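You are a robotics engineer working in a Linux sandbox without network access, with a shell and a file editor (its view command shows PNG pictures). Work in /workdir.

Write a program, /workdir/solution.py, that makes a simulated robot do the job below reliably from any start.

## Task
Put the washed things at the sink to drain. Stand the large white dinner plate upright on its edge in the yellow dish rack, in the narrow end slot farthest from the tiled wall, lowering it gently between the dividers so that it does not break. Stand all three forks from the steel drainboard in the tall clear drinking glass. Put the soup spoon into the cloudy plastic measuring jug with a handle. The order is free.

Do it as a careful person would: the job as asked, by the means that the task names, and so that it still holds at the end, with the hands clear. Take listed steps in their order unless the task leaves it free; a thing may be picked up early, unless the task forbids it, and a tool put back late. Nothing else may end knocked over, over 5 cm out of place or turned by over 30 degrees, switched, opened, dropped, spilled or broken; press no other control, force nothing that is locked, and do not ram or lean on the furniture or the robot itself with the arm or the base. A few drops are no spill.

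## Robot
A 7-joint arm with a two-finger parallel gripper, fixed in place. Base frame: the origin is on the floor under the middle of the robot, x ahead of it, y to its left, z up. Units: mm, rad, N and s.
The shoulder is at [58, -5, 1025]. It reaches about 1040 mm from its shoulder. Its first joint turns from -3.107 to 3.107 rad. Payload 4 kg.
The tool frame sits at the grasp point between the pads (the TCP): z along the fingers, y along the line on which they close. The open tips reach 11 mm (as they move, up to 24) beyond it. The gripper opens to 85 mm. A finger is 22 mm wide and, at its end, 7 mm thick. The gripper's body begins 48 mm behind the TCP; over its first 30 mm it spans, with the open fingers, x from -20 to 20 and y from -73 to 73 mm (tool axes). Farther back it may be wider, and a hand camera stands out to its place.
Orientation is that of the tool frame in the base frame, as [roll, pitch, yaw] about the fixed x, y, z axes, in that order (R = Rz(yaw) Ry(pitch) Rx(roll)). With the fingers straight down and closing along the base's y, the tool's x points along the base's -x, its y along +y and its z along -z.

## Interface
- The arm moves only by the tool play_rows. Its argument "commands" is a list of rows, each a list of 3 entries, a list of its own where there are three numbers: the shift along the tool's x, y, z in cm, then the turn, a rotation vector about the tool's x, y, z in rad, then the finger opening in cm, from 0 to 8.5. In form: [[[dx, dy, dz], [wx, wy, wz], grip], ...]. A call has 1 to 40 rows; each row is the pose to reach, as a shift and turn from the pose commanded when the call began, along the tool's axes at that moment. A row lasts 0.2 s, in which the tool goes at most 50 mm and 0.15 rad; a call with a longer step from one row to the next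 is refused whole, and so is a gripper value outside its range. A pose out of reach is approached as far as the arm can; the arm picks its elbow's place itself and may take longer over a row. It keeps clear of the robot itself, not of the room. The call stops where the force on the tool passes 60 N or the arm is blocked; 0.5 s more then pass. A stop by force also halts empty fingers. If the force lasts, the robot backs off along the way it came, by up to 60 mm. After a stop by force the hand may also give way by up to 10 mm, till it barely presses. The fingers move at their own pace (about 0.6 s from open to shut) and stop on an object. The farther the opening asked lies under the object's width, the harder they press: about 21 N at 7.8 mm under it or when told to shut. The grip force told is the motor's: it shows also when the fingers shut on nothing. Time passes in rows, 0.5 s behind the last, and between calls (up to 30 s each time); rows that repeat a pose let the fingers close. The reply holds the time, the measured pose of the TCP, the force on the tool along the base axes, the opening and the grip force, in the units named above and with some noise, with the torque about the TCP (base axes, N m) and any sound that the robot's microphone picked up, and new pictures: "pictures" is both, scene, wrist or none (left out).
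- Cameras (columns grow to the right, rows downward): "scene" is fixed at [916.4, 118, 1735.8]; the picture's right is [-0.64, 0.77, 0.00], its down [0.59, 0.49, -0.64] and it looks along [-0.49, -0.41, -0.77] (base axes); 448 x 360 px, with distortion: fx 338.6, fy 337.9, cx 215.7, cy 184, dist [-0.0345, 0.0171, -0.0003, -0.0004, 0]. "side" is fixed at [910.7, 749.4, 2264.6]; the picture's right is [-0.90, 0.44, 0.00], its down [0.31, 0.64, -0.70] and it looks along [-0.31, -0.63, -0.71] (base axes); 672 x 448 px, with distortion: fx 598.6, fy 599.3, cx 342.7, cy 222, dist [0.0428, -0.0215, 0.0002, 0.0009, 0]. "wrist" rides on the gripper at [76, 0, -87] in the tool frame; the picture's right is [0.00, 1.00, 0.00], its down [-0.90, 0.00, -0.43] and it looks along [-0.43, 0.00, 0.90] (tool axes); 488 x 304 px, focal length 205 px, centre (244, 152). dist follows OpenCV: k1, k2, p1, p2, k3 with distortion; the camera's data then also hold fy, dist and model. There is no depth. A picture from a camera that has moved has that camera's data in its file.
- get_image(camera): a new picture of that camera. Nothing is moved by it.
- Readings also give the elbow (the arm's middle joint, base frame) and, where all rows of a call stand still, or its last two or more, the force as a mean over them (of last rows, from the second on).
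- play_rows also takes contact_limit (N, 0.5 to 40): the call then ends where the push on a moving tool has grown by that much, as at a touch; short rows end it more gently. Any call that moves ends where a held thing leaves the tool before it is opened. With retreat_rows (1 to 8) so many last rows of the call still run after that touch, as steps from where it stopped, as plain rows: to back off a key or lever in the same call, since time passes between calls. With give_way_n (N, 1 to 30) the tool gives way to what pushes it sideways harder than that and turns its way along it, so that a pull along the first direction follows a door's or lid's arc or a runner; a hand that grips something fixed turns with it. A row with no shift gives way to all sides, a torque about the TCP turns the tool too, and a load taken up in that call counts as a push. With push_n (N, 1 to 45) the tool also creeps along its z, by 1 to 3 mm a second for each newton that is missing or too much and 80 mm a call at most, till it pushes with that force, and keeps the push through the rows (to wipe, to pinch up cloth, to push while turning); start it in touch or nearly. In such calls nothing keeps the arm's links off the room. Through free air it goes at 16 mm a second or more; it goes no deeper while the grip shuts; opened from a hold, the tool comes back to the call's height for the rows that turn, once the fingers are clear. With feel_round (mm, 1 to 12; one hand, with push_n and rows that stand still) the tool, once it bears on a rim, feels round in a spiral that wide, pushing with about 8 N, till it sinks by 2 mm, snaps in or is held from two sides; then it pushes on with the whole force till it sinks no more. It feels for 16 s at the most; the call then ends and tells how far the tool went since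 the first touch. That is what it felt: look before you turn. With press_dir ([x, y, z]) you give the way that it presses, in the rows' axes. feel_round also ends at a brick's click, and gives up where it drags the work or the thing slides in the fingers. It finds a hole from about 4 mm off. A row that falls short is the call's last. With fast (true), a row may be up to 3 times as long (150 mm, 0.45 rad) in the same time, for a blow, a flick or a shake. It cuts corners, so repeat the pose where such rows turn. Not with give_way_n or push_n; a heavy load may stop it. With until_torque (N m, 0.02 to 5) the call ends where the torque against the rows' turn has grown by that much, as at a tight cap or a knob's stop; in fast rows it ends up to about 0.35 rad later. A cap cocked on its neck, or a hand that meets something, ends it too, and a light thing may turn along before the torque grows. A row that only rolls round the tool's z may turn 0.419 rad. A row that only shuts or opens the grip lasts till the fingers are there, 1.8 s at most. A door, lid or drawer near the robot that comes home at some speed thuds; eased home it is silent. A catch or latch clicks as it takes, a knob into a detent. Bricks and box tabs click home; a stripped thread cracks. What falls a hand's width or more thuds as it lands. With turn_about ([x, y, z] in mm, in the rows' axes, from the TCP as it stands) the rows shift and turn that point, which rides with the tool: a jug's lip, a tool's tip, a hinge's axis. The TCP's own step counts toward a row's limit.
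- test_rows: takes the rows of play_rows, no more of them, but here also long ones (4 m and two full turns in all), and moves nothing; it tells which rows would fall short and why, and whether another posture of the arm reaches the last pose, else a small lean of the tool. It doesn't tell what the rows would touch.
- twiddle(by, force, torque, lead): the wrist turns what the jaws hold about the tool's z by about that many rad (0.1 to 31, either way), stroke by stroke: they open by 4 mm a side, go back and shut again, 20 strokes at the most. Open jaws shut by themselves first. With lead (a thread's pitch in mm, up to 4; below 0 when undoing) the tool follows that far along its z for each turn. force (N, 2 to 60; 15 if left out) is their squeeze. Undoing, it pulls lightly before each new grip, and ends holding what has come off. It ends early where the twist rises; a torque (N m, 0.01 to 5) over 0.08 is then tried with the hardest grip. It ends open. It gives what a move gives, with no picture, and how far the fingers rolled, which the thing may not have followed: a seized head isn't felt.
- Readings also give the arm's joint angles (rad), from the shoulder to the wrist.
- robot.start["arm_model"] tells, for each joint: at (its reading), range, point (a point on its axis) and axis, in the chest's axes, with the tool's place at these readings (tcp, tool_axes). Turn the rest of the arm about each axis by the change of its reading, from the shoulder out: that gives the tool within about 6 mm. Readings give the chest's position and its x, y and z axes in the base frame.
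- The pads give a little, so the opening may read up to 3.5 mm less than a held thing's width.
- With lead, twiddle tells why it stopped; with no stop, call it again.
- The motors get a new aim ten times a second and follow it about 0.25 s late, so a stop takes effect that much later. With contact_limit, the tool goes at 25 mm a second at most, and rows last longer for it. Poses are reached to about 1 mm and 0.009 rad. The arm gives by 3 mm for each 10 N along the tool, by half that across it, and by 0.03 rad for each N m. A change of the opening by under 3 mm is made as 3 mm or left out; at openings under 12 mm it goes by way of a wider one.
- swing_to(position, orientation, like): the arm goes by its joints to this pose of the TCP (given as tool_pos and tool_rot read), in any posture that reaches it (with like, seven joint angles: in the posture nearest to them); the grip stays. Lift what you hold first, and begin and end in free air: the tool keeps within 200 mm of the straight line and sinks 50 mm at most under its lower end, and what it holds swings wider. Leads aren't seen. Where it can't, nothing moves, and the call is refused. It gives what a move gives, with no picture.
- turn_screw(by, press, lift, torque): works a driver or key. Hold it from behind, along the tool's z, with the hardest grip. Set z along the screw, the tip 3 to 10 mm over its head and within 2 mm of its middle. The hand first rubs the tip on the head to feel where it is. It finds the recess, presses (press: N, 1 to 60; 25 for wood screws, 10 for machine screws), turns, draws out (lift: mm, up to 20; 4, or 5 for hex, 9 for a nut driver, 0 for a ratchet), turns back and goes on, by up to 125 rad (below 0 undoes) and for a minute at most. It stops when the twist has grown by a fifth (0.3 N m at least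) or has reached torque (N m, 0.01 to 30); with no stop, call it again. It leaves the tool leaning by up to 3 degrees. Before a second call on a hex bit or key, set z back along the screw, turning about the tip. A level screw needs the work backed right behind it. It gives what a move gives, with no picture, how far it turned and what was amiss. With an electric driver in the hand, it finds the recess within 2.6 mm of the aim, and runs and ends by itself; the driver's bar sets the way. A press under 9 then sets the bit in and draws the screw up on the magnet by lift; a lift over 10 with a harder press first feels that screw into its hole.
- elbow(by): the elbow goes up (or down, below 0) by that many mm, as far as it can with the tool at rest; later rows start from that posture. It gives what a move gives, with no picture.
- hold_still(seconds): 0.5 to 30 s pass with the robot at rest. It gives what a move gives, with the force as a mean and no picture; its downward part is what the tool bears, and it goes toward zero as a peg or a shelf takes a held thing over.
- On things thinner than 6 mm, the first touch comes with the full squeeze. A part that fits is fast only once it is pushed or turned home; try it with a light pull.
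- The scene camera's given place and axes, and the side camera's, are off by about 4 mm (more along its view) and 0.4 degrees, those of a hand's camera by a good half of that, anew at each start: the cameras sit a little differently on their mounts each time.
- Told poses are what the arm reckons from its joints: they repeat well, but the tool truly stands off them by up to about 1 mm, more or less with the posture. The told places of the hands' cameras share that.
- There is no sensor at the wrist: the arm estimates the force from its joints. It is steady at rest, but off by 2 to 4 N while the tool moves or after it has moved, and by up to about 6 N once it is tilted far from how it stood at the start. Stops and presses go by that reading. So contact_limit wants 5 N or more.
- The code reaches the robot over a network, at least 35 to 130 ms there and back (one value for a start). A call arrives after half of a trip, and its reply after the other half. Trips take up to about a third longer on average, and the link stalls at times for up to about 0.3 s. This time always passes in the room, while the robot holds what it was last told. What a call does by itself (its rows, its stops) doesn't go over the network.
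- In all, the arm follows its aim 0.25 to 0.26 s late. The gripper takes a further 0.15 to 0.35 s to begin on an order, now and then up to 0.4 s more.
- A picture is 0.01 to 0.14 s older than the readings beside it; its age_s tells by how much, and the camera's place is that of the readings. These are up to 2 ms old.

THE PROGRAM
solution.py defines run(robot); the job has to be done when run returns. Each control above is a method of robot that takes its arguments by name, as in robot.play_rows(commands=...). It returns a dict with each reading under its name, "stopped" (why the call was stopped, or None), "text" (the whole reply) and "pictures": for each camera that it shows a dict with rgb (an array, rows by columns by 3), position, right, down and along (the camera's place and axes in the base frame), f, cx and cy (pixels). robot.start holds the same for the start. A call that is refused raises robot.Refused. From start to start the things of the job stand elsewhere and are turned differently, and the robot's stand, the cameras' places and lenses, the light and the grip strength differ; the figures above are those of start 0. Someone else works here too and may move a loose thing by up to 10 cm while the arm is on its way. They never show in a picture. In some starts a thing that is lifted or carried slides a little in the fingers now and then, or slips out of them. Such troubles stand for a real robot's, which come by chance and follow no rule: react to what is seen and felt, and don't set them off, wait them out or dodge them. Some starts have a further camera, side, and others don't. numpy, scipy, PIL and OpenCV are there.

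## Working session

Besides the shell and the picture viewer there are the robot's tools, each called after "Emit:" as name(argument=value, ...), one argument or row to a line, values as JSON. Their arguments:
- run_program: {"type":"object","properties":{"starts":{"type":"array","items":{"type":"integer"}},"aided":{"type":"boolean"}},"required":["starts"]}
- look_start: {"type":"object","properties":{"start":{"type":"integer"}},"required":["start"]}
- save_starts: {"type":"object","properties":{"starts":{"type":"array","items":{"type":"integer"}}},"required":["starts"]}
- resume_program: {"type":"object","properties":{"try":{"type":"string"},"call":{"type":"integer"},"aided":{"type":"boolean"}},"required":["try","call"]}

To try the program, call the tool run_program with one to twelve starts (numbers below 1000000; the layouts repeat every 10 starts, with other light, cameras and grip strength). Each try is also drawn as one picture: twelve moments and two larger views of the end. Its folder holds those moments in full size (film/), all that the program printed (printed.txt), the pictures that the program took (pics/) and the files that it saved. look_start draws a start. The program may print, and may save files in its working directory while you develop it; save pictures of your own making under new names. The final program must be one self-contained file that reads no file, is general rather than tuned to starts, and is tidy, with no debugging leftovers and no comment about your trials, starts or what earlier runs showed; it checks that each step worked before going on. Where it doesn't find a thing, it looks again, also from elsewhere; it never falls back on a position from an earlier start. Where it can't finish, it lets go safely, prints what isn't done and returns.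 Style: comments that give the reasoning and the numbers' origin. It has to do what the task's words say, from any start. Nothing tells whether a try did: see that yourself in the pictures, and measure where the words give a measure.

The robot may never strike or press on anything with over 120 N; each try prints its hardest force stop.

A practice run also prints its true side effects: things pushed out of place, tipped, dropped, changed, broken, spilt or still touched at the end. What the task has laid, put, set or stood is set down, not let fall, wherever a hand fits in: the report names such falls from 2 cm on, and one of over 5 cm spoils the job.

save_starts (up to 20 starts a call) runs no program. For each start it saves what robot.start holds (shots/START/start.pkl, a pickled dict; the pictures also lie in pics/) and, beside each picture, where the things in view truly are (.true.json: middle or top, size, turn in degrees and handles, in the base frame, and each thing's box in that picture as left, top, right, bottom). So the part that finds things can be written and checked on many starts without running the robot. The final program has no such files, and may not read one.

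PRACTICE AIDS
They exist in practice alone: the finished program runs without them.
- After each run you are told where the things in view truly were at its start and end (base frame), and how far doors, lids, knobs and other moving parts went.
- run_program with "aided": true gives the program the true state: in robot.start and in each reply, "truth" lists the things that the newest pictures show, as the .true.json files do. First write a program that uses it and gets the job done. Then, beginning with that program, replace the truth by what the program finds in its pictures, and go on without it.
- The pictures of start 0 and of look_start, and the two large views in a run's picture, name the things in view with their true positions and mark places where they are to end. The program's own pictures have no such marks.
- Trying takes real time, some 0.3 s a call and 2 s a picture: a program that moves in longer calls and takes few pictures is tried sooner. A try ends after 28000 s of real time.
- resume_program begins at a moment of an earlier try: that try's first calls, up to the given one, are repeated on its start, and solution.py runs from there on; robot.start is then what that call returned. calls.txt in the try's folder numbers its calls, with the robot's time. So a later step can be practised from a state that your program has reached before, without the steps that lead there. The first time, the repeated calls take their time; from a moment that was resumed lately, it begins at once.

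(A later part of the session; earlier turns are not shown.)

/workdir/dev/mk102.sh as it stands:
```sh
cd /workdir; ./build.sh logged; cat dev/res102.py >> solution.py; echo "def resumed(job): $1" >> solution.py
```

```bash
cd /workdir && cat dev/truthsense.py; cat dev/aid.py | head -120; cat build.sh
```

```text
# ---- truth stubs for the kinematic stand-in
STUB=True
line_field=lambda rgb:None
edge_field=lambda rgb:np.zeros(rgb.shape[:2]+(2,),'f4')
def first_rack(robot): return rack_truth(robot.start['truth'])
def _T(view,name): return truths(view.picture['truth'],RACK[0],name)
def find_mount(views): return np.zeros(3)
def refit_rack(views,rack): return rack,1
def find_vessel(views,vessel):
    for c,yaw,t in _T(views[-1],vessel.name): return Thing(vessel,pose(c*(1,1,0)+(27.5*level(yaw) if vessel is JUG else 0),turns(Z,yaw+math.pi))),1
def refit_vessel(views,thing): return find_vessel(views,thing.kind)
def find_pieces(views):
    return [Thing(kind,pose(c*(1,1,0),turns(Z,yaw))) for kind in (FORK,SPOON) for c,yaw,t in _T(views[-1],kind.name) if -5<c[2]<20]
def find_plate(views):
    for c,yaw,t in _T(views[-1],'plate'):
        R=turns(Y,-math.radians(t['tilt'])); return Thing(PLATE,pose(c+14*R[:,2],R)),1
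def fit(views,thing,steps,count=3): return thing,1
def refit_held(view,thing): return thing,1
def shown(view,thing): return 1

# ======== development logging (not part of the final program)
import pickle,sys,time,traceback
def rack_truth(T):
    slot=[t for t in T if 'slot' in t['name']][0]
    R=turns(Z,math.radians(slot['yaw'])); c=np.array(slot['top'],float)+155.6*R[:,1]; c[2]=850
    return pose(c,R)
SHOTS=[]; RACK=[None]; JOB=[None]; SEEN={}; LOG=[]; NOW={}; LAST={}
def log(t,loud=False):
    t=f'[{LAST.get("calls",0)} t{LAST.get("time",0):.0f}] {t}'; LOG.append(t)
    if loud: print(t)
def truths(T,rack,name):
    out=[]
    for t in T or ():
        if name in t['name'] and 'centre' in t:
            c=place(inverse(rack),[t['centre']])[0]; yaw=math.radians(t.get('yaw',0))-math.atan2(rack[1,0],rack[0,0])
            out.append((c,yaw,t))
    return out
def versus(thing,where=None):
    """believed minus true middle, from the newest pictures that show it"""
    job=JOB[0]; where=thing.where if where is None else where; n=thing.kind.name.split()[-1]
    mid=place(where,[{'plate':(0,0,-14),'glass':(0,0,75),'jug':(27.5,0,65)}.get(n,(0,0,7.4))])[0]
    best=None
    for p in SHOTS[-1:-12:-1]:
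        for c,yaw,t in truths(p['truth'],job.arm.to_base,n):
            if best is None or np.linalg.norm(mid-c)<np.linalg.norm(best[0])-20: best=(mid-c,yaw,t)
    if best is None: return f'{n} {mid.round()}'
    d=(math.degrees(math.atan2(where[1,0],where[0,0])-best[1])+180)%360-180
    return f'{thing.kind.name} {mid.round()} err {best[0].round(1)}'+(f' {d:.1f}deg' if n in('fork','spoon') and mid[2]<20 else f' tilt {best[2]["tilt"]}')
def logged(robot):
    class L:
        start=robot.start; Refused=robot.Refused; last=robot.start; calls=0
        def __getattr__(s,k):
            f=getattr(robot,k)
            def g(**kw):
                L.calls+=1; LAST['calls']=L.calls
                fr=sys._getframe(1); names=[]
                while fr is not None:
                    if 'self' in fr.f_locals and isinstance(fr.f_locals['self'],Job) and fr.f_code.co_name not in ('work','move','carry','persist','clear_board','__init__','wrapped','look','<listcomp>'): names.append(f'{fr.f_code.co_name}')
                    fr=fr.f_back
                tag='/'.join(names[::-1])
                try: r=f(**kw)
                except robot.Refused as e:
                    log(f'{tag} REFUSED {str(e)[:40]} {np.round(L.last["joint angles"],2)} {np.round(kw.get("like",0),2)}'); raise
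                job=JOB[0]
                if k=='get_image':
                    p=dict(r['pictures'][kw['camera']])
                    p.update(truth=r.get('truth'),cam=kw['camera'],gap=L.last['finger_gap'],call=L.calls,tool_pos=L.last['tool_pos'],tool_rot=L.last['tool_rot'],tag=tag)
                    if job: p.update(to_base=job.arm.to_base,held=job.held and (job.held.kind.name,job.held.where),stowed={v.name:n for v,n in job.stowed.items()},mount=job.arm.mount,
                                     vessels={v.name:w for v,w in job.vessels.items()},pieces=[(x.kind.name,x.where) for x in job.pieces],plate=job.plate)
                    SHOTS.append(p); r['pictures'][kw['camera']]['truth']=r.get('truth')
                    if job and r.get('truth'):
                        tool=inverse(RACK[0])@job.arm.to_base@job.arm.tool
                        for n in ('fork','spoon','glass','jug','plate','rack'):
                            for c,yaw,t in truths(r['truth'],RACK[0],n):
                                if job.held and n in job.held.kind.name and np.linalg.norm(c-place(tool@job.held.where,[(0,0,0)])[0])<30: continue
                                if not any(np.linalg.norm(c-o)<(2.5 if c[2]<90 or n=='plate' else 15) for o in SEEN.get(n,[])):
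                                    SEEN.setdefault(n,[]).append(c); log(f'     TRUE {n} {c.round()} yaw {round((math.degrees(yaw)+180)%360-180)} tilt {t["tilt"]} z {np.array(t["foot_top_z"])-850}')
                elif 'tool_pos' in r:
                    L.last=r; LAST['time']=r['time']
                    if r['stopped'] and 'feel_board' not in tag: log(f'{tag} STOP {r["stopped"][:50]} F {r["contact_force"]} z {r["tool_pos"][2]-850:.1f} gap {r["finger_gap"]}')
                    if 'sound' in r['text'] or 'heard' in r['text']: log(f'{tag} SOUND {[l for l in r["text"].split(chr(10)) if "sound" in l or "heard" in l]}',True)
                return r
            return g
    return L()
def instrument():
    G=globals()
    def scored(name):
        f=G[name]
        def w(*a,**k):
            r=f(*a,**k); caller=sys._getframe(1).f_code.co_name
            if caller in('check_place','stow','take_plate','rack_plate','locate','look_at_rack','check_seat'):
                th=r[0]
                if name=='refit_rack': log(f'  {caller} rack {r[1]:.2f} '+(f'err {(inverse(RACK[0])@JOB[0].arm.to_base@th)[:2,3].round(1)} ' if RACK[0] is not None else '')+f'shift {th[:2,3].round(1)} mount {JOB[0].arm.mount.round(1)}')
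                else: log(f'  {caller} {name if caller=="locate" else ""} {r[1]:.2f} '+versus(th,JOB[0].arm.tool@th.where if name=='refit_held' else None)+(f' slid {np.linalg.norm(place(th.where,[95*X])-place(a[1].where,[95*X])):.0f} gap {JOB[0].arm.gap:.1f}' if name=='refit_held' else ''))
            return r
        G[name]=w
    for n in ('fit','refit_held','refit_vessel','find_vessel','find_plate','refit_rack'): scored(n)
    fp=G['find_pieces']
    def pieces(views):
        r=fp(views)
        for p in r: log(f'  piece {support(views,SHAPES[p.kind.name],p.where) if views[0].edges is not None else 0:.2f} '+versus(p))
        return r
    G['find_pieces']=pieces
    def method(name):
        f=getattr(Job,name)
        def wrapped(job,*a):
            extra=''
            if name in('take','drag'):
                t=a[0].grip.tool; w=a[0].piece.where
                extra=f' {a[0].piece.kind.name} {w[:2,3].round()} {math.degrees(math.atan2(w[1,0],w[0,0])):.0f}deg at x {place(t,[24*Z])[0,0]:.0f} lean {math.degrees(math.acos(-t[2,2])):.0f} roll {math.degrees(math.asin(t[2,1])):.0f} slant {job.descent_cost(a[0].piece,a[0].grip,a[0].way):.1f}{(a[0].way[9,:2,3]-a[0].way[7,:2,3]).round() if name=="drag" else ""} cost {a[0].cost:.1f}'
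            log(name.upper()+extra)
            try: return f(job,*a)
            except Trouble as e: log(f'!! {name}: {e}'); raise
            finally:
                if name=='take_plate' and job.held: log(f'  azimuth {math.degrees(math.atan2(-job.way[2,1,2],-job.way[2,0,2]))%360:.0f} gap {job.arm.gap}')
                if name=='take': log(f'  board {job.board:.1f} gap {job.arm.gap:.1f}')
        setattr(Job,name,wrapped)
    lk=Job.look
    def look(job):
        before=set(job.astray); v=lk(job)
        if job.astray-before: log(f'!! ASTRAY {[x.name for x in job.astray]}')
        return v
    Job.look=look
    for n in ('survey','take','drag','lay_down','stow','take_plate','lower_plate'): method(n)
def run(robot):
    np.set_printoptions(suppress=True,linewidth=200)
    instrument(); robot=logged(robot)
    if robot.start.get('truth'): RACK[0]=rack_truth(robot.start['truth'])
    t0=time.process_time()
    try:
        JOB[0]=Job(robot); JOB[0].work()
    except Exception: log(traceback.format_exc(),True)
    finally:
        log(f'END pictures {len(SHOTS)} cpu {time.process_time()-t0:.0f}',True)
        pickle.dump([dict(p,rgb=None,png=cv2.imencode('.png',p['rgb'],[16,1])[1]) for p in SHOTS[:130]],open('shots.pkl','wb')); open('log.txt','w').write('\n'.join(LOG)+'\n')
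#!/bin/bash
# truth: truth stubs + logging; logged: real perception + logging; final: the program itself
cd /workdir
case $1 in
truth) cat src/*.py dev/aid.py dev/truthsense.py > solution.py;;
logged) cat src/*.py dev/aid.py > solution.py;;
final) cat src/*.py > solution.py;;
esac
cat src/*.py > dev/prog.py
```

```bash
cd /workdir && cat src/60_find.py; cat src/50_fit.py
```

```text
# --------------------------------------------------------------------------
# Finding things
# --------------------------------------------------------------------------

def find_mount(views):
    """How far the hand camera sits off its told place, from where the open fingers show.

    Along its view that can be 8 mm, too much for the rim of a plate. What the camera is
    turned by, about 0.2 degrees, goes into this shift and leaves 1 mm at the board."""
    lines = [[(x, side * y, z) for x, y, z in line] for side in (-1, 1) for line in (
        [(-10.7, 42.5, -25), (-10.7, 42.5, 7)], [(-8, 42.5, 11.1), (8, 42.5, 11.1)],
        [(10.5, 44.2, 7), (10.5, 44.2, -25.5), (10.5, 49.4, -25.5), (10.5, 49.4, 7)])]
    fingers = rigid(strokes(lines, 2.5))
    view = views[0].within(views[0].tool)
    view.edges = np.mean([other.edges for other in views], 0)     # only the hand stays put
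    view.clear[:] = 1
    turn = pose(turn=CAMERA[:3, :3])
    found, score = climb(lambda wheres: support([view], fingers, wheres @ inverse(turn)),
                         turn, (0.7, 0.7, 1.5, 0, 0, 0), 21)
    return -found[:3, 3] if score > 0.4 else np.zeros(3)


def rack_score(views, wheres):
    """The edges of walls and hoops fix the rack's place. Hoops and floor repeat, so the
    colour decides among look-alikes: all of the rim in view has to be yellow."""
    rim = SHAPES["rack"](wheres, None)[0][..., :RIM_POINTS:4, :]
    stray = [sample(view.clear * (1 - ndimage.grey_dilation(view.yellow, 3)), view.pixels(rim)) for view in views]
    return support(views, SHAPES["rack"], wheres) - 0.3 * np.mean(stray, (0, -1))


def find_rack(view):
    """The rack's pose in the base frame, to about a centimetre, and its score."""
    count, blobs, stats, _ = cv2.connectedComponentsWithStats(ndimage.grey_closing(view.yellow, 15).astype(np.uint8))
    found = [(None, 0)]
    for k in 1 + np.nonzero(stats[1:, cv2.CC_STAT_AREA] > 3000)[0]:
        points = view.point(np.argwhere(blobs == k)[::5, ::-1], COUNTER + RACK_TOP / 2)
        # Nearly all edges of the crate run along its sides.
        headings = np.radians(np.arange(0, 180, 1.0))
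        votes = np.array([(np.maximum(view.evidence(points, level(a))[0], 0) ** 6).sum() for a in headings])
        heading = headings[np.argmax(votes[:90] + votes[90:])]
        # The crate is square. The robot stands before the drainboard, which tells the sides apart.
        starts = pose(np.median(points, 0) - RACK_TOP / 2 * Z, turns(Z, heading + np.arange(4) * math.pi / 2))
        start = starts[np.argmax(inverse(starts)[:, :3, 3] @ (1, -2, 0))]
        rack = climb(lambda wheres: rack_score([view], wheres), start, (4, 4, 0, 0, 0, 0), 91)[0]
        found.append(climb(lambda wheres: rack_score([view], wheres), rack, (3, 3, 0, 0, 0, 0.008), 11))
    return max(found, key=lambda rack: rack[1])


def first_rack(robot):
    """The rack's rough pose in the base frame. It scores 0.3 and more, a wrong fit under 0.2."""
    pictures = robot.start["pictures"]
    for _ in range(4):
        for camera in sorted(pictures):     # the fixed cameras, which show it whole, come first
            rack, score = find_rack(View(pictures[camera]))
            if score > 0.24:
                return rack
        # The hand starts in free air, fingers down. Higher up it sees more and hides less.
        robot.play_rows(commands=[[[0, 0, -k], [0, 0, 0.12 * k], 8.5] for k in range(1, 5)], contact_limit=10)
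        pictures = {camera: robot.get_image(camera=camera)["pictures"][camera] for camera in pictures}
    raise Trouble("the dish rack is not to be seen")


def refit_rack(views, rack):
    """The rack's pose near a known one, and its score. It may have been moved by 10 cm."""
    def score(wheres):
        return rack_score(views, wheres)

    near = climb(score, rack, (3, 3, 0, 0, 0, 0.008), 17)
    if near[1] > 0.3:
        return near
    far = climb(score, climb(score, rack, (4, 4, 0, 0, 0, 0), 55)[0], (3, 3, 0, 0, 0, 0.012), 15)
    return max(near, far, key=lambda found: found[1])


def grid(xs, ys, step, z=0):
    x, y = np.meshgrid(np.arange(*xs, step), np.arange(*ys, step))
    return np.stack([x, y, np.full(x.shape, z)], -1).astype(float)


def peaks(scores, apart, count):
    """The indices of the highest local maxima."""
    found = np.argwhere(scores == ndimage.maximum_filter(scores, apart))
    return [tuple(index) for index in found[np.argsort(-scores[tuple(found.T)])[:count]]]


def find_vessel(views, vessel):
    """A vessel at its likeliest place on the board, and its score."""
    spots = grid((BOARD_X[0] + vessel.foot, BOARD_X[1] - vessel.foot), (BOARD_Y[0], BOARD_Y[1] - vessel.foot), 4)
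    scores = support(views, SHAPES[vessel.name], pose(spots))
    return max((refit_vessel(views, Thing(vessel, pose(spots[index]))) for index in peaks(scores, 9, 3)),
               key=lambda found: found[1])


def refit_vessel(views, thing):
    """A vessel's pose within a few mm of where it is thought to be, and its score."""
    thing, score = fit(views, thing, (1.5, 1.5, 0, 0, 0, 0), 5)
    if thing.kind is JUG:
        turned = thing.where @ nudges((0, 0, 0, 0, 0, math.pi / 60), 121)
        thing = Thing(JUG, turned[np.argmax(support(views, handle_shape, turned))])
    return thing, score


def find_handles(views):
    """The likeliest poses of cutlery on the board, going by its handle alone.

    The views' edges are pooled on a plan of the board, which is searched at all headings."""
    plan = grid(BOARD_X, (BOARD_Y[0] - 20, BOARD_Y[1]), 2, 7)
    seen = 0.5 + sum(view.evidence(plan, X)[1] for view in views)
    pooled = [(sum(view.evidence(plan, way)[0] for view in views) / seen).astype(np.float32)
              for way in (X, unit(X + Y))]
    points, tangents = strokes([[(-52, side * 9.3, 0), (45, side * 3.5, 0)] for side in (-1, 1)]
                               + [[(-52, -9.3, 0), (-58, 0, 0), (-52, 9.3, 0)]], 2)
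    headings = np.radians(np.arange(0, 360, 4))
    scores = np.zeros((len(headings),) + seen.shape, np.float32)
    for score, heading in zip(scores, headings):
        x, y = (30 + np.round(points @ turns(Z, heading).T / 2).astype(int)).T[:2]
        doubled = 2 * (heading + np.arctan2(tangents[:, 1], tangents[:, 0]))
        for field, weights in zip(pooled, (np.cos(doubled), np.sin(doubled))):
            kernel = np.zeros((61, 61), np.float32)
            np.add.at(kernel, (y, x), weights)
            score += cv2.filter2D(field, -1, kernel, borderType=cv2.BORDER_CONSTANT)
    return [pose(plan[row, column] * (1, 1, 0), turns(Z, headings[k])) @ pose(40 * X)
            for k, row, column in peaks(scores, (15, 9, 9), 32)]


def find_pieces(views):
    """The cutlery that lies on the board.

    Each handle is tried as a whole piece in each of its rests. Pieces may lie partly on
    one another, but each has to show an outline of its own."""
    fits = []
    for spot, (kind, rest) in itertools.product(find_handles(views), RESTS):
        spot, score = climb(lambda spots: support(views, SHAPES[kind.name], spots @ rest),
                            spot, (4, 1.5, 0, 0, 0, 0.03), 7)
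        # A fork passes as well for a spoon, whose outline is plainer, while a spoon beats
        # a fork's outline by 0.3.
        fits.append((score - 0.13 * (kind.vessel is JUG), Thing(kind, spot @ rest)))
    pieces = []
    for _, piece in sorted(fits, key=lambda found: -found[0]):
        # A real piece scores 0.54 and more, and 0.3 less if moved 25 mm along itself. The
        # straight edge of a fitting may score as much, but loses under 0.13 by such a move.
        score, *beside = support(views, SHAPES[piece.kind.name], piece.where @ pose(np.outer((0, -25, 25), X)))
        spine = place(piece.where, np.linspace(-90, 90, 10)[:, None] * X)
        shared = [(rod(*place(other.where, [-95 * X, 95 * X]), 16)(spine) < 0).mean() for other in pieces]
        if score > max(0.48, max(beside) + 0.2) and max(shared, default=0) < 0.65:
            pieces.append(piece)
            views = [view.without(covering(piece)) for view in views]
    return pieces


def find_plate(views):
    """The plate as it lies on the rack or on the board, and its score."""
    spots = np.array([grid((-150, 350), (-180, 180), 5, z)
                      for z in (PLATE_DEPTH, HOOP_TOP + PLATE_DEPTH, RACK_TOP + PLATE_DEPTH)])
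    scores = np.array([support(views, plate_shape, pose(layer)) for layer in spots])
    fits = [fit(views, Thing(PLATE, pose(spots[index])), (4, 4, 4, 0.04, 0.04, 0), 7)
            for index in peaks(scores, (3, 9, 9), 4)]
    return max(fits, key=lambda found: found[1])


def refit_held(view, thing):
    """A held thing's seat in the tool's frame, and its score.

    Between the pads it can slide and turn in their plane. A picture tells a turn from a
    slide toward the camera but poorly, so each slide costs a little: 3 mm a twentieth of
    a good score. That leaves a fork's tip uncertain by 2 mm. The plate is seen nearly
    edge on, which shows only how it is tilted; that is also what matters in the slot."""
    view = view.within(view.tool)
    if thing.kind is PLATE:
        pads, searches = pose(12 * Z, thing.where[:3, :3]), [((0, 0, 0.8, 0.012, 0.012, 0), 13)]
    else:
        pads, searches = pose(12 * Z), [((1.2, 0, 1.2, 0, 0.02, 0), 17), ((0.8, 0.6, 0.8, 0.012, 0.008, 0.012), 5)]
    own = inverse(pads) @ thing.where

    def score(wheres):
        slide = ((wheres[..., :3, 3] - 12 * Z) ** 2).sum(-1)
        return support([view], SHAPES[thing.kind.name], wheres @ own) - 0.003 * slide

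    for steps, count in searches:
        pads, best = climb(score, pads, steps, count)
    return Thing(thing.kind, pads @ own), best


# --------------------------------------------------------------------------
# Outlines, and fitting them to pictures
# --------------------------------------------------------------------------

def strokes(lines, step):
    """Points along polylines and the direction at each, as an array (2, points, 3). Even a
    short piece gets three points, since it is such ends that fix a long thing's place."""
    found = []
    for line in lines:
        line = np.asarray(line, float)
        for first, last in zip(line, line[1:]):
            count = max(3, round(np.linalg.norm(last - first) / step))
            found += [(first + (k + 0.5) / count * (last - first), unit(last - first)) for k in range(count)]
    return np.swapaxes(found, 0, 1)


def circle(radius, z, count):
    out = level(np.arange(count) * 2 * math.pi / count)
    return np.array([radius * out + z * Z, np.cross(Z, out)])


def cutlery_outline(kind):
    side = kind.stations
    lines = [np.vstack([side[::-1] * (1, -1, 1), side])]
    if "fork" in kind.name:     # the inner tines, and the roots of the three slots
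        lines += [[(x, y, profile(kind, x)[1]) for x in (52, 72, 97)] for y in (-3.4, 3.4)]
        lines += [[(50, y + side, profile(kind, 50)[1]) for side in (-2, 2)] for y in (-6.8, 0, 6.8)]
    else:
        lines += [[side[-1], side[-1] * (1, -1, 1)]]
    return strokes(lines, 7)


RIM_POINTS = 180


def rack_outline():
    """The upper edges of the walls (RIM_POINTS) and of the hoops."""
    square = np.array([(1, 1), (-1, 1), (-1, -1), (1, -1), (1, 1)])
    lines = [np.column_stack([half * square, np.full(5, RACK_TOP)]) for half in (RACK_HALF, RACK_HALF - RACK_WALL)]
    lines += [[(side * x, y + face, HOOP_TOP) for x in HOOP_X]
              for side in (-1, 1) for y in HOOP_Y for face in (-HOOP_THICK / 2, HOOP_THICK / 2)]
    return strokes(lines, 20)


def rigid(outline):
    """A shape is a function that gives the outline at some poses as seen from an eye."""
    return lambda wheres, eye: (place(wheres, outline[0]), outline[1] @ np.swapaxes(wheres[..., :3, :3], -1, -2))


def vessel_shape(vessel):
    """What shows best of a clear vessel: the near sides of its rim and its foot, and the
    two lines at which its wall turns away from the eye."""
    arcs = [(vessel.mouth - 1, vessel.height - 0.7, np.linspace(-2.2, 2.2, 24)),
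            (vessel.foot, 3, np.linspace(-1.6, 1.6, 10))]
    share = np.linspace(0.06, 0.92, 14)[:, None]

    def shape(wheres, eye):
        foot = wheres[..., None, :3, 3]
        off = eye - foot
        facing = np.arctan2(off[..., 1], off[..., 0])
        points, tangents = [], []
        for radius, z, angles in arcs:
            points.append(foot + radius * level(facing + angles) + z * Z)
            tangents.append(level(facing + angles + math.pi / 2))
        wide = vessel.foot + (vessel.mouth - vessel.foot) * off[..., 2] / vessel.height
        half = np.arccos(np.minimum(wide / np.hypot(off[..., 0], off[..., 1]), 1))
        for out in (level(facing - half), level(facing + half)):
            rise = (vessel.mouth - 0.5 - vessel.foot) * out + vessel.height * Z
            points.append(foot + vessel.foot * out + share * rise)
            tangents.append(np.broadcast_to(unit(rise), points[-1].shape))
        return np.concatenate(points, -2), np.concatenate(tangents, -2), vessel is GLASS
    return shape


def handle_shape(wheres, eye):
    """Both sides of the jug's round handle."""
    points, tangents = rigid(strokes([JUG_HANDLE], 8))(wheres, eye)
    out = 6 * unit(np.cross(tangents, points - eye))
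    return np.concatenate([points + out, points - out], -2), np.concatenate([tangents, tangents], -2)


def plate_shape(wheres, eye):
    """The outline of the bead in which the plate's rim ends."""
    points, tangents = rigid(circle(PLATE_RADIUS - 2, -4.7, 72))(wheres, eye)
    out = unit(np.cross(tangents, points - eye))
    out *= np.sign((out * (points - points.mean(-2, keepdims=True))).sum(-1, keepdims=True))
    return points + 1.7 * out, tangents


SHAPES = {"glass": vessel_shape(GLASS), "jug": vessel_shape(JUG),
          "plate": plate_shape, "rack": rigid(rack_outline()),
          **{kind.name: rigid(cutlery_outline(kind)) for kind in CUTLERY}}


def support(views, shape, wheres):
    """How much of a shape's outline the views show as edges, at each of some poses: about
    0.7 for a plain thing and 0 by chance. What is hardly in view can score only little."""
    total, seen = 0, 0
    for view in views:
        match, clear = view.evidence(*shape(wheres, view.eye))
        total, seen = total + match.mean(-1), seen + clear.mean(-1)
    return total / (seen + 0.25)


def shown(view, thing):
    """The share of a thing's outline that is in view."""
    return view.evidence(*SHAPES[thing.kind.name](thing.where, view.eye))[1].mean()


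def nudges(steps, count):
    """Small moves on a grid: steps holds one for each of x, y, z and the turns about them."""
    ticks = [np.linspace(-1, 1, count) * (count // 2) * step if step else [0] for step in steps]
    grid = np.array(list(itertools.product(*ticks)), float)
    return pose(grid[:, :3], Rot.from_rotvec(grid[:, 3:]).as_matrix())


def climb(score, where, steps, count=3):
    """The best pose near where, and its score: first from a grid of count steps along each
    of the pose's own axes, then by ever smaller steps."""
    for share in (1, 0.6, 0.6, 0.35, 0.35, 0.2, 0.1):
        tries = where @ nudges(share * np.array(steps), count)
        scores = score(tries)
        where, count = tries[np.argmax(scores)], 3
    return where, scores.max()


def fit(views, thing, steps, count=3):
    """A thing at its best fitting pose nearby, and the support for that."""
    where, score = climb(lambda wheres: support(views, SHAPES[thing.kind.name], wheres), thing.where, steps, count)
    return Thing(thing.kind, where), score
```

```bash
cd /workdir && bash dev/mk102.sh "job.persist(lambda: job.clear_board() or job.stowed[GLASS]==3, 8)"
```

```text
(no output)
```

Emit:
resume_program(
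  try="020_start102",
  call=150,
  aided=true,
)

```text
start 102: the program ran to its end; ended at 694 s after 107 calls; force stops 0; side effects: none; picture: runs/022_start102/film.png
truly, at the start (base frame, mm): dinner plate middle [558.0, -248.0, 945.0], turned -135.0 degrees; dish rack's front slot top [545.0, -80.0, 861.0], turned -135.0 degrees; fork middle [472.0, -601.0, 857.0], turned -79.0 degrees; tall glass middle [332.0, -283.0, 925.0], turned 122.0 degrees; fork middle [254.0, -450.0, 857.0], turned 41.0 degrees; fork middle [154.0, -555.0, 857.0], turned -48.0 degrees; soup spoon middle [183.0, -390.0, 857.0], turned -135.0 degrees; measuring jug middle [638.0, -575.0, 915.0], turned 134.0 degrees
truly, at the end (base frame, mm): dinner plate middle [558.0, -248.0, 945.0], turned -135.0 degrees; dish rack's front slot top [545.0, -80.0, 861.0], turned -135.0 degrees; fork middle [345.0, -287.0, 956.0], turned 161.0 degrees; tall glass middle [331.0, -283.0, 925.0], turned 122.0 degrees; fork middle [336.0, -283.0, 956.0], turned 161.0 degrees; fork middle [319.0, -278.0, 956.0], turned -19.0 degrees; soup spoon middle [183.0, -390.0, 857.0], turned -135.0 degrees; measuring jug middle [638.0, -575.0, 915.0], turned 134.0 degrees
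truly, parts that move: spray gun lever turns from 0 (shut) to 11 (open) degrees: -0 at the start, -0 to -0 on the way, -0 at the end; mixer tap lever turns from 0 (shut) to 48 (open) degrees: 0 at the start, 0 to 0 on the way, 0 at the end; hood casing slides from 0 (shut) to 420 (open) mm: -0 at the start, -0 to -0 on the way, -0 at the end; dishwasher hood turns from 0 (shut) to 56 (open) degrees: -0 at the start, -0 to -0 on the way, -0 at the end
[106 t694] END pictures 32
```

```bash
cd /workdir && cat runs/022_start102/log.txt | cut -c1-200
```

```text
[5 t393]      TRUE fork [ 288. -152.  105.] yaw -62 tilt 80 z [  7. 203.]
[5 t393]      TRUE fork [496. -37.   7.] yaw 119 tilt 131 z [-10.  24.]
[5 t393]      TRUE spoon [ 474. -193.    7.] yaw 0 tilt 0 z [ 0. 15.]
[5 t393]      TRUE glass [ 294. -163.   75.] yaw -103 tilt 0 z [  0. 150.]
[5 t393]      TRUE jug [284. 260.  65.] yaw -91 tilt 0 z [  0. 130.]
[5 t393]      TRUE plate [109. -28.  95.] yaw 0 tilt 2 z [ 76. 114.]
[5 t393]      TRUE rack [ 0.  0. 50.] yaw 0 tilt 0 z [  0. 100.]
[9 t402]   look_at_rack rack 0.44 err [-0.1  0.1] shift [ 0.  -2.3] mount [-3.9  0.8  5.9]
[9 t402]   look_at_rack  0.80 plate [108. -33.  95.] err [-0.2 -0.9  0.1] tilt 2
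[9 t402] SURVEY
[35 t461]   locate refit_vessel 0.63 jug [285. 260.  65.] err [-0.1  2.3  0. ] tilt 0
[35 t461]   piece 0.87 spoon [ 474. -196.    7.] err [0.5 0.3 0.4] -0.0deg
[35 t461]   piece 0.63 fork [495. -41.   7.] err [-0.5  0.3 -0.3] -0.0deg
[37 t483]   locate refit_vessel 0.36 glass [ 293. -166.   75.] err [-0.5 -1.6  0. ] tilt 0
[37 t483] DRAG fork [490. -43.] 119deg at x -41 lean 124 roll -41 slant 0.0[-130.    3.] cost 20.1
[43 t529]   check_place  0.52 fork [494. -41.   6.] err [-1.1 -0.5 -1.3] -1.0deg
[45 t535] <genexpr>/advance/drag STOP stopped in row 18: the force on the tool changed b F [0.2, 1.3, 1.3] z 30.9 gap 0.0
[47 t543] SURVEY
[50 t548]      TRUE fork [371. -31.   7.] yaw 108 tilt 177 z [-6. 20.]
[75 t600]   locate refit_vessel 0.46 jug [285. 259.  65.] err [0.  1.8 0. ] tilt 0
[75 t600]   piece 0.87 spoon [ 474. -196.    7.] err [ 0.3 -0.1  0.4] -0.0deg
[75 t600]   piece 0.69 upturned fork [371. -34.   7.] err [ 0.9 -0.2  0.4] -0.8deg
[77 t624]   locate refit_vessel 0.44 glass [ 291. -166.   75.] err [-2.5 -1.4  0. ] tilt 0
[77 t624] TAKE upturned fork [371. -34.] 107deg at x -54 lean 49 roll 0 slant 0.4 cost 4.6
[85 t651]   check_place  0.59 upturned fork [371. -34.   7.] err [ 0.5 -0.1  0.4] -0.6deg
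[89 t656]   check_place  0.59 upturned fork [371. -34.   7.] err [ 0.3 -0.2  0.4] -0.5deg
[91 t663]   board -0.1 gap 16.5
[91 t663] STOW
[92 t663]   check_seat  0.59 upturned fork [ 419. -129.  178.] err [-0.6  0.8 -1.3] tilt 174 slid 15 gap 16.5
[95 t668]   locate refit_vessel 0.50 glass [ 293. -165.   75.] err [-0.3 -0.2  0. ] tilt 0
[98 t674]   check_seat  0.47 upturned fork [ 295. -168.  324.] err [-0.2  0.2 -1.5] tilt 92 slid 3 gap 16.5
[100 t677]   check_seat  0.47 upturned fork [ 292. -165.  261.] err [-2.1  1.3 -1.2] tilt 91 slid 5 gap 16.5
[102 t683]   stow  0.54 glass [ 294. -168.   75.] err [ 1.3 -3.1  0. ] tilt 0
[106 t694] END pictures 32
```

View /workdir/runs/022_start102/film.png

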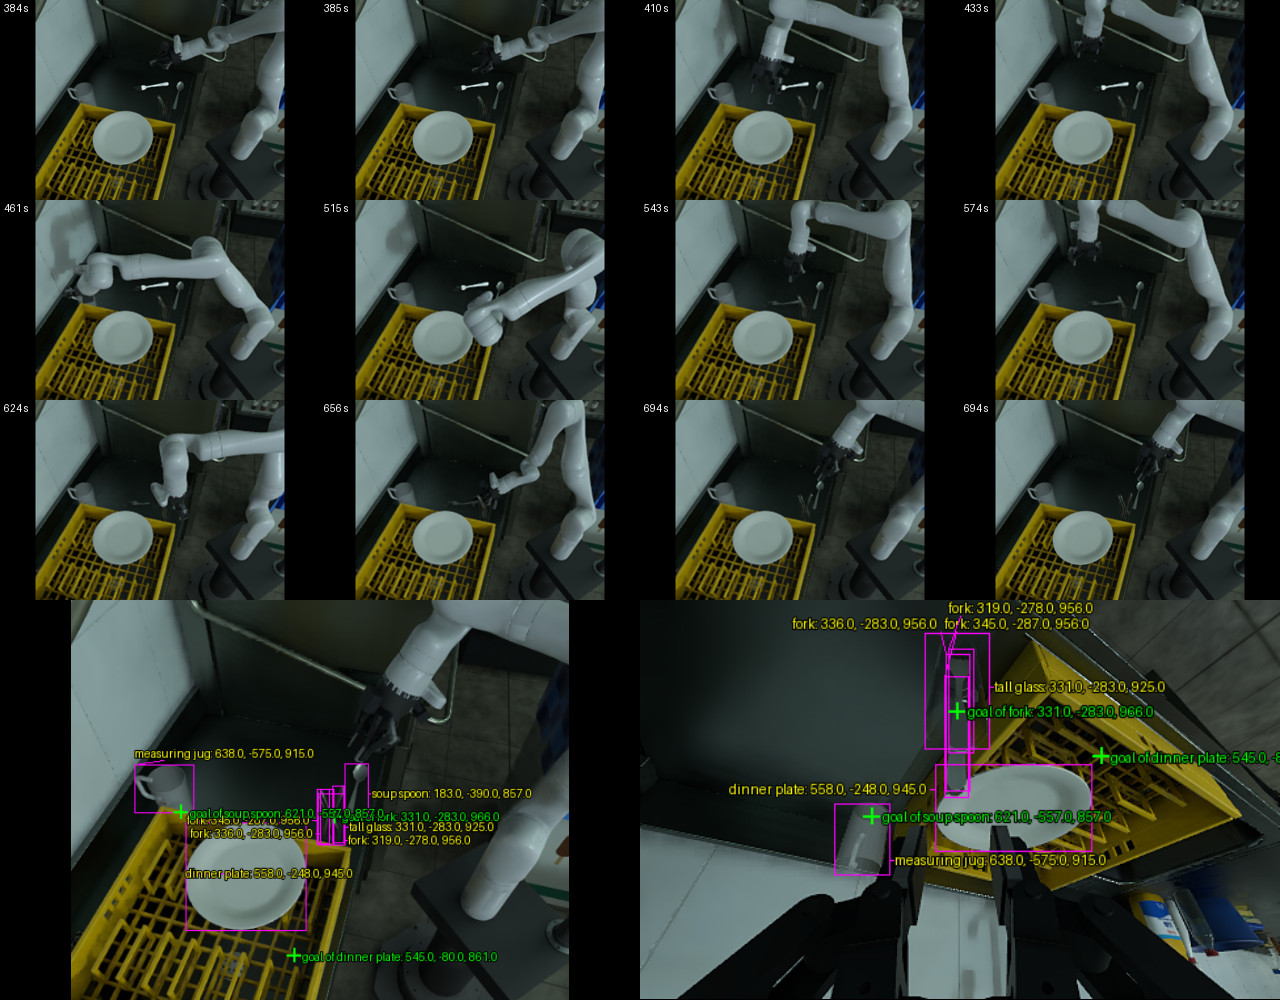

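```bash
cd /workdir && cat dev/allfake.sh; ./build.sh truth; time bash dev/allfake.sh 2 5 9 2>&1 | tail -30; awk 'length>120' src/*.py
```

```text
export OMP_NUM_THREADS=1 OPENBLAS_NUM_THREADS=1
for s in "$@"; do echo $s; done | xargs -P2 -I{} sh -c 'python /workdir/dev/fake.py {} > /tmp/fake{}.txt 2>&1'
for s in "$@"; do echo "== $s: $(grep -hE '\] (TAKE |DRAG|LAY|SURVEY)|azimuth' /tmp/f$s/log.txt | sed -E 's/^\[[^]]*\] //; s/ cost.*//; s/ gap.*//; s/TAKE //; s/ +/ /g' | tr '\n' ';' | cut -c1-600)"; grep -v RAKED /tmp/fake$s.txt | sort | uniq -c | cut -c1-200|tail -8; done
== 2: SURVEY;fork [420. 161.] 56deg at x -54 lean 42 roll 0 slant 0.0;fork [ 467. -100.] 176deg at x -3 lean 0 roll 0 slant 0.0;LAY_DOWN;fork [451. 28.] 6deg at x -54 lean 42 roll 0 slant 0.0;fork [612. -96.] 87deg at x -3 lean 8 roll -8 slant 0.3;LAY_DOWN;fork [426. 25.] -17deg at x -54 lean 42 roll 0 slant 0.4;spoon [ 475. -192.] 0deg at x -3 lean 0 roll 0 slant 1.0;LAY_DOWN;spoon [476. 105.] 32deg at x -55 lean 35 roll 0 slant 0.0;SURVEY; azimuth 227;
      1 All done.
      1 [280 t319] END pictures 73 cpu 49
== 5: SURVEY;fork [477. 2.] 0deg at x -56 lean 28 roll 0 slant 0.0;fork [477. -63.] 0deg at x -3 lean 0 roll 0 slant 0.3;LAY_DOWN;fork [548. -21.] 45deg at x -54 lean 42 roll 0 slant 0.0;fork [ 634. -139.] -71deg at x -79 lean 9 roll 0 slant 0.4;LAY_DOWN;fork [516. -28.] -31deg at x -54 lean 42 roll 0 slant 0.4;spoon [ 474. -193.] 0deg at x -3 lean 0 roll 0 slant 1.0;LAY_DOWN;spoon [ 535. -106.] -39deg at x -54 lean 42 roll 0 slant 0.4;SURVEY; azimuth 227;
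      1 All done.
      1 [278 t304] END pictures 73 cpu 47
== 9: SURVEY;fork [ 511. -129.] 9deg at x -56 lean 28 roll 0 slant 0.0;fork [375. 131.] 144deg at x -3 lean 0 roll 0 slant 0.3;LAY_DOWN;fork [441. 111.] 3deg at x -54 lean 42 roll 0 slant 0.0;fork [618. 182.] 100deg at x -1 lean 23 roll -15 slant 0.3;LAY_DOWN;fork [551. 182.] 99deg at x -55 lean 35 roll 0 slant 0.3;spoon [ 474. -193.] 0deg at x -3 lean 0 roll 0 slant 1.0;LAY_DOWN;spoon [ 534. -161.] 14deg at x -54 lean 42 roll 0 slant 0.0;SURVEY; azimuth 227;
      1 All done.
      1 [284 t316] END pictures 73 cpu 41
real	1m33.068s
user	2m19.725s
sys	0m2.987s
```

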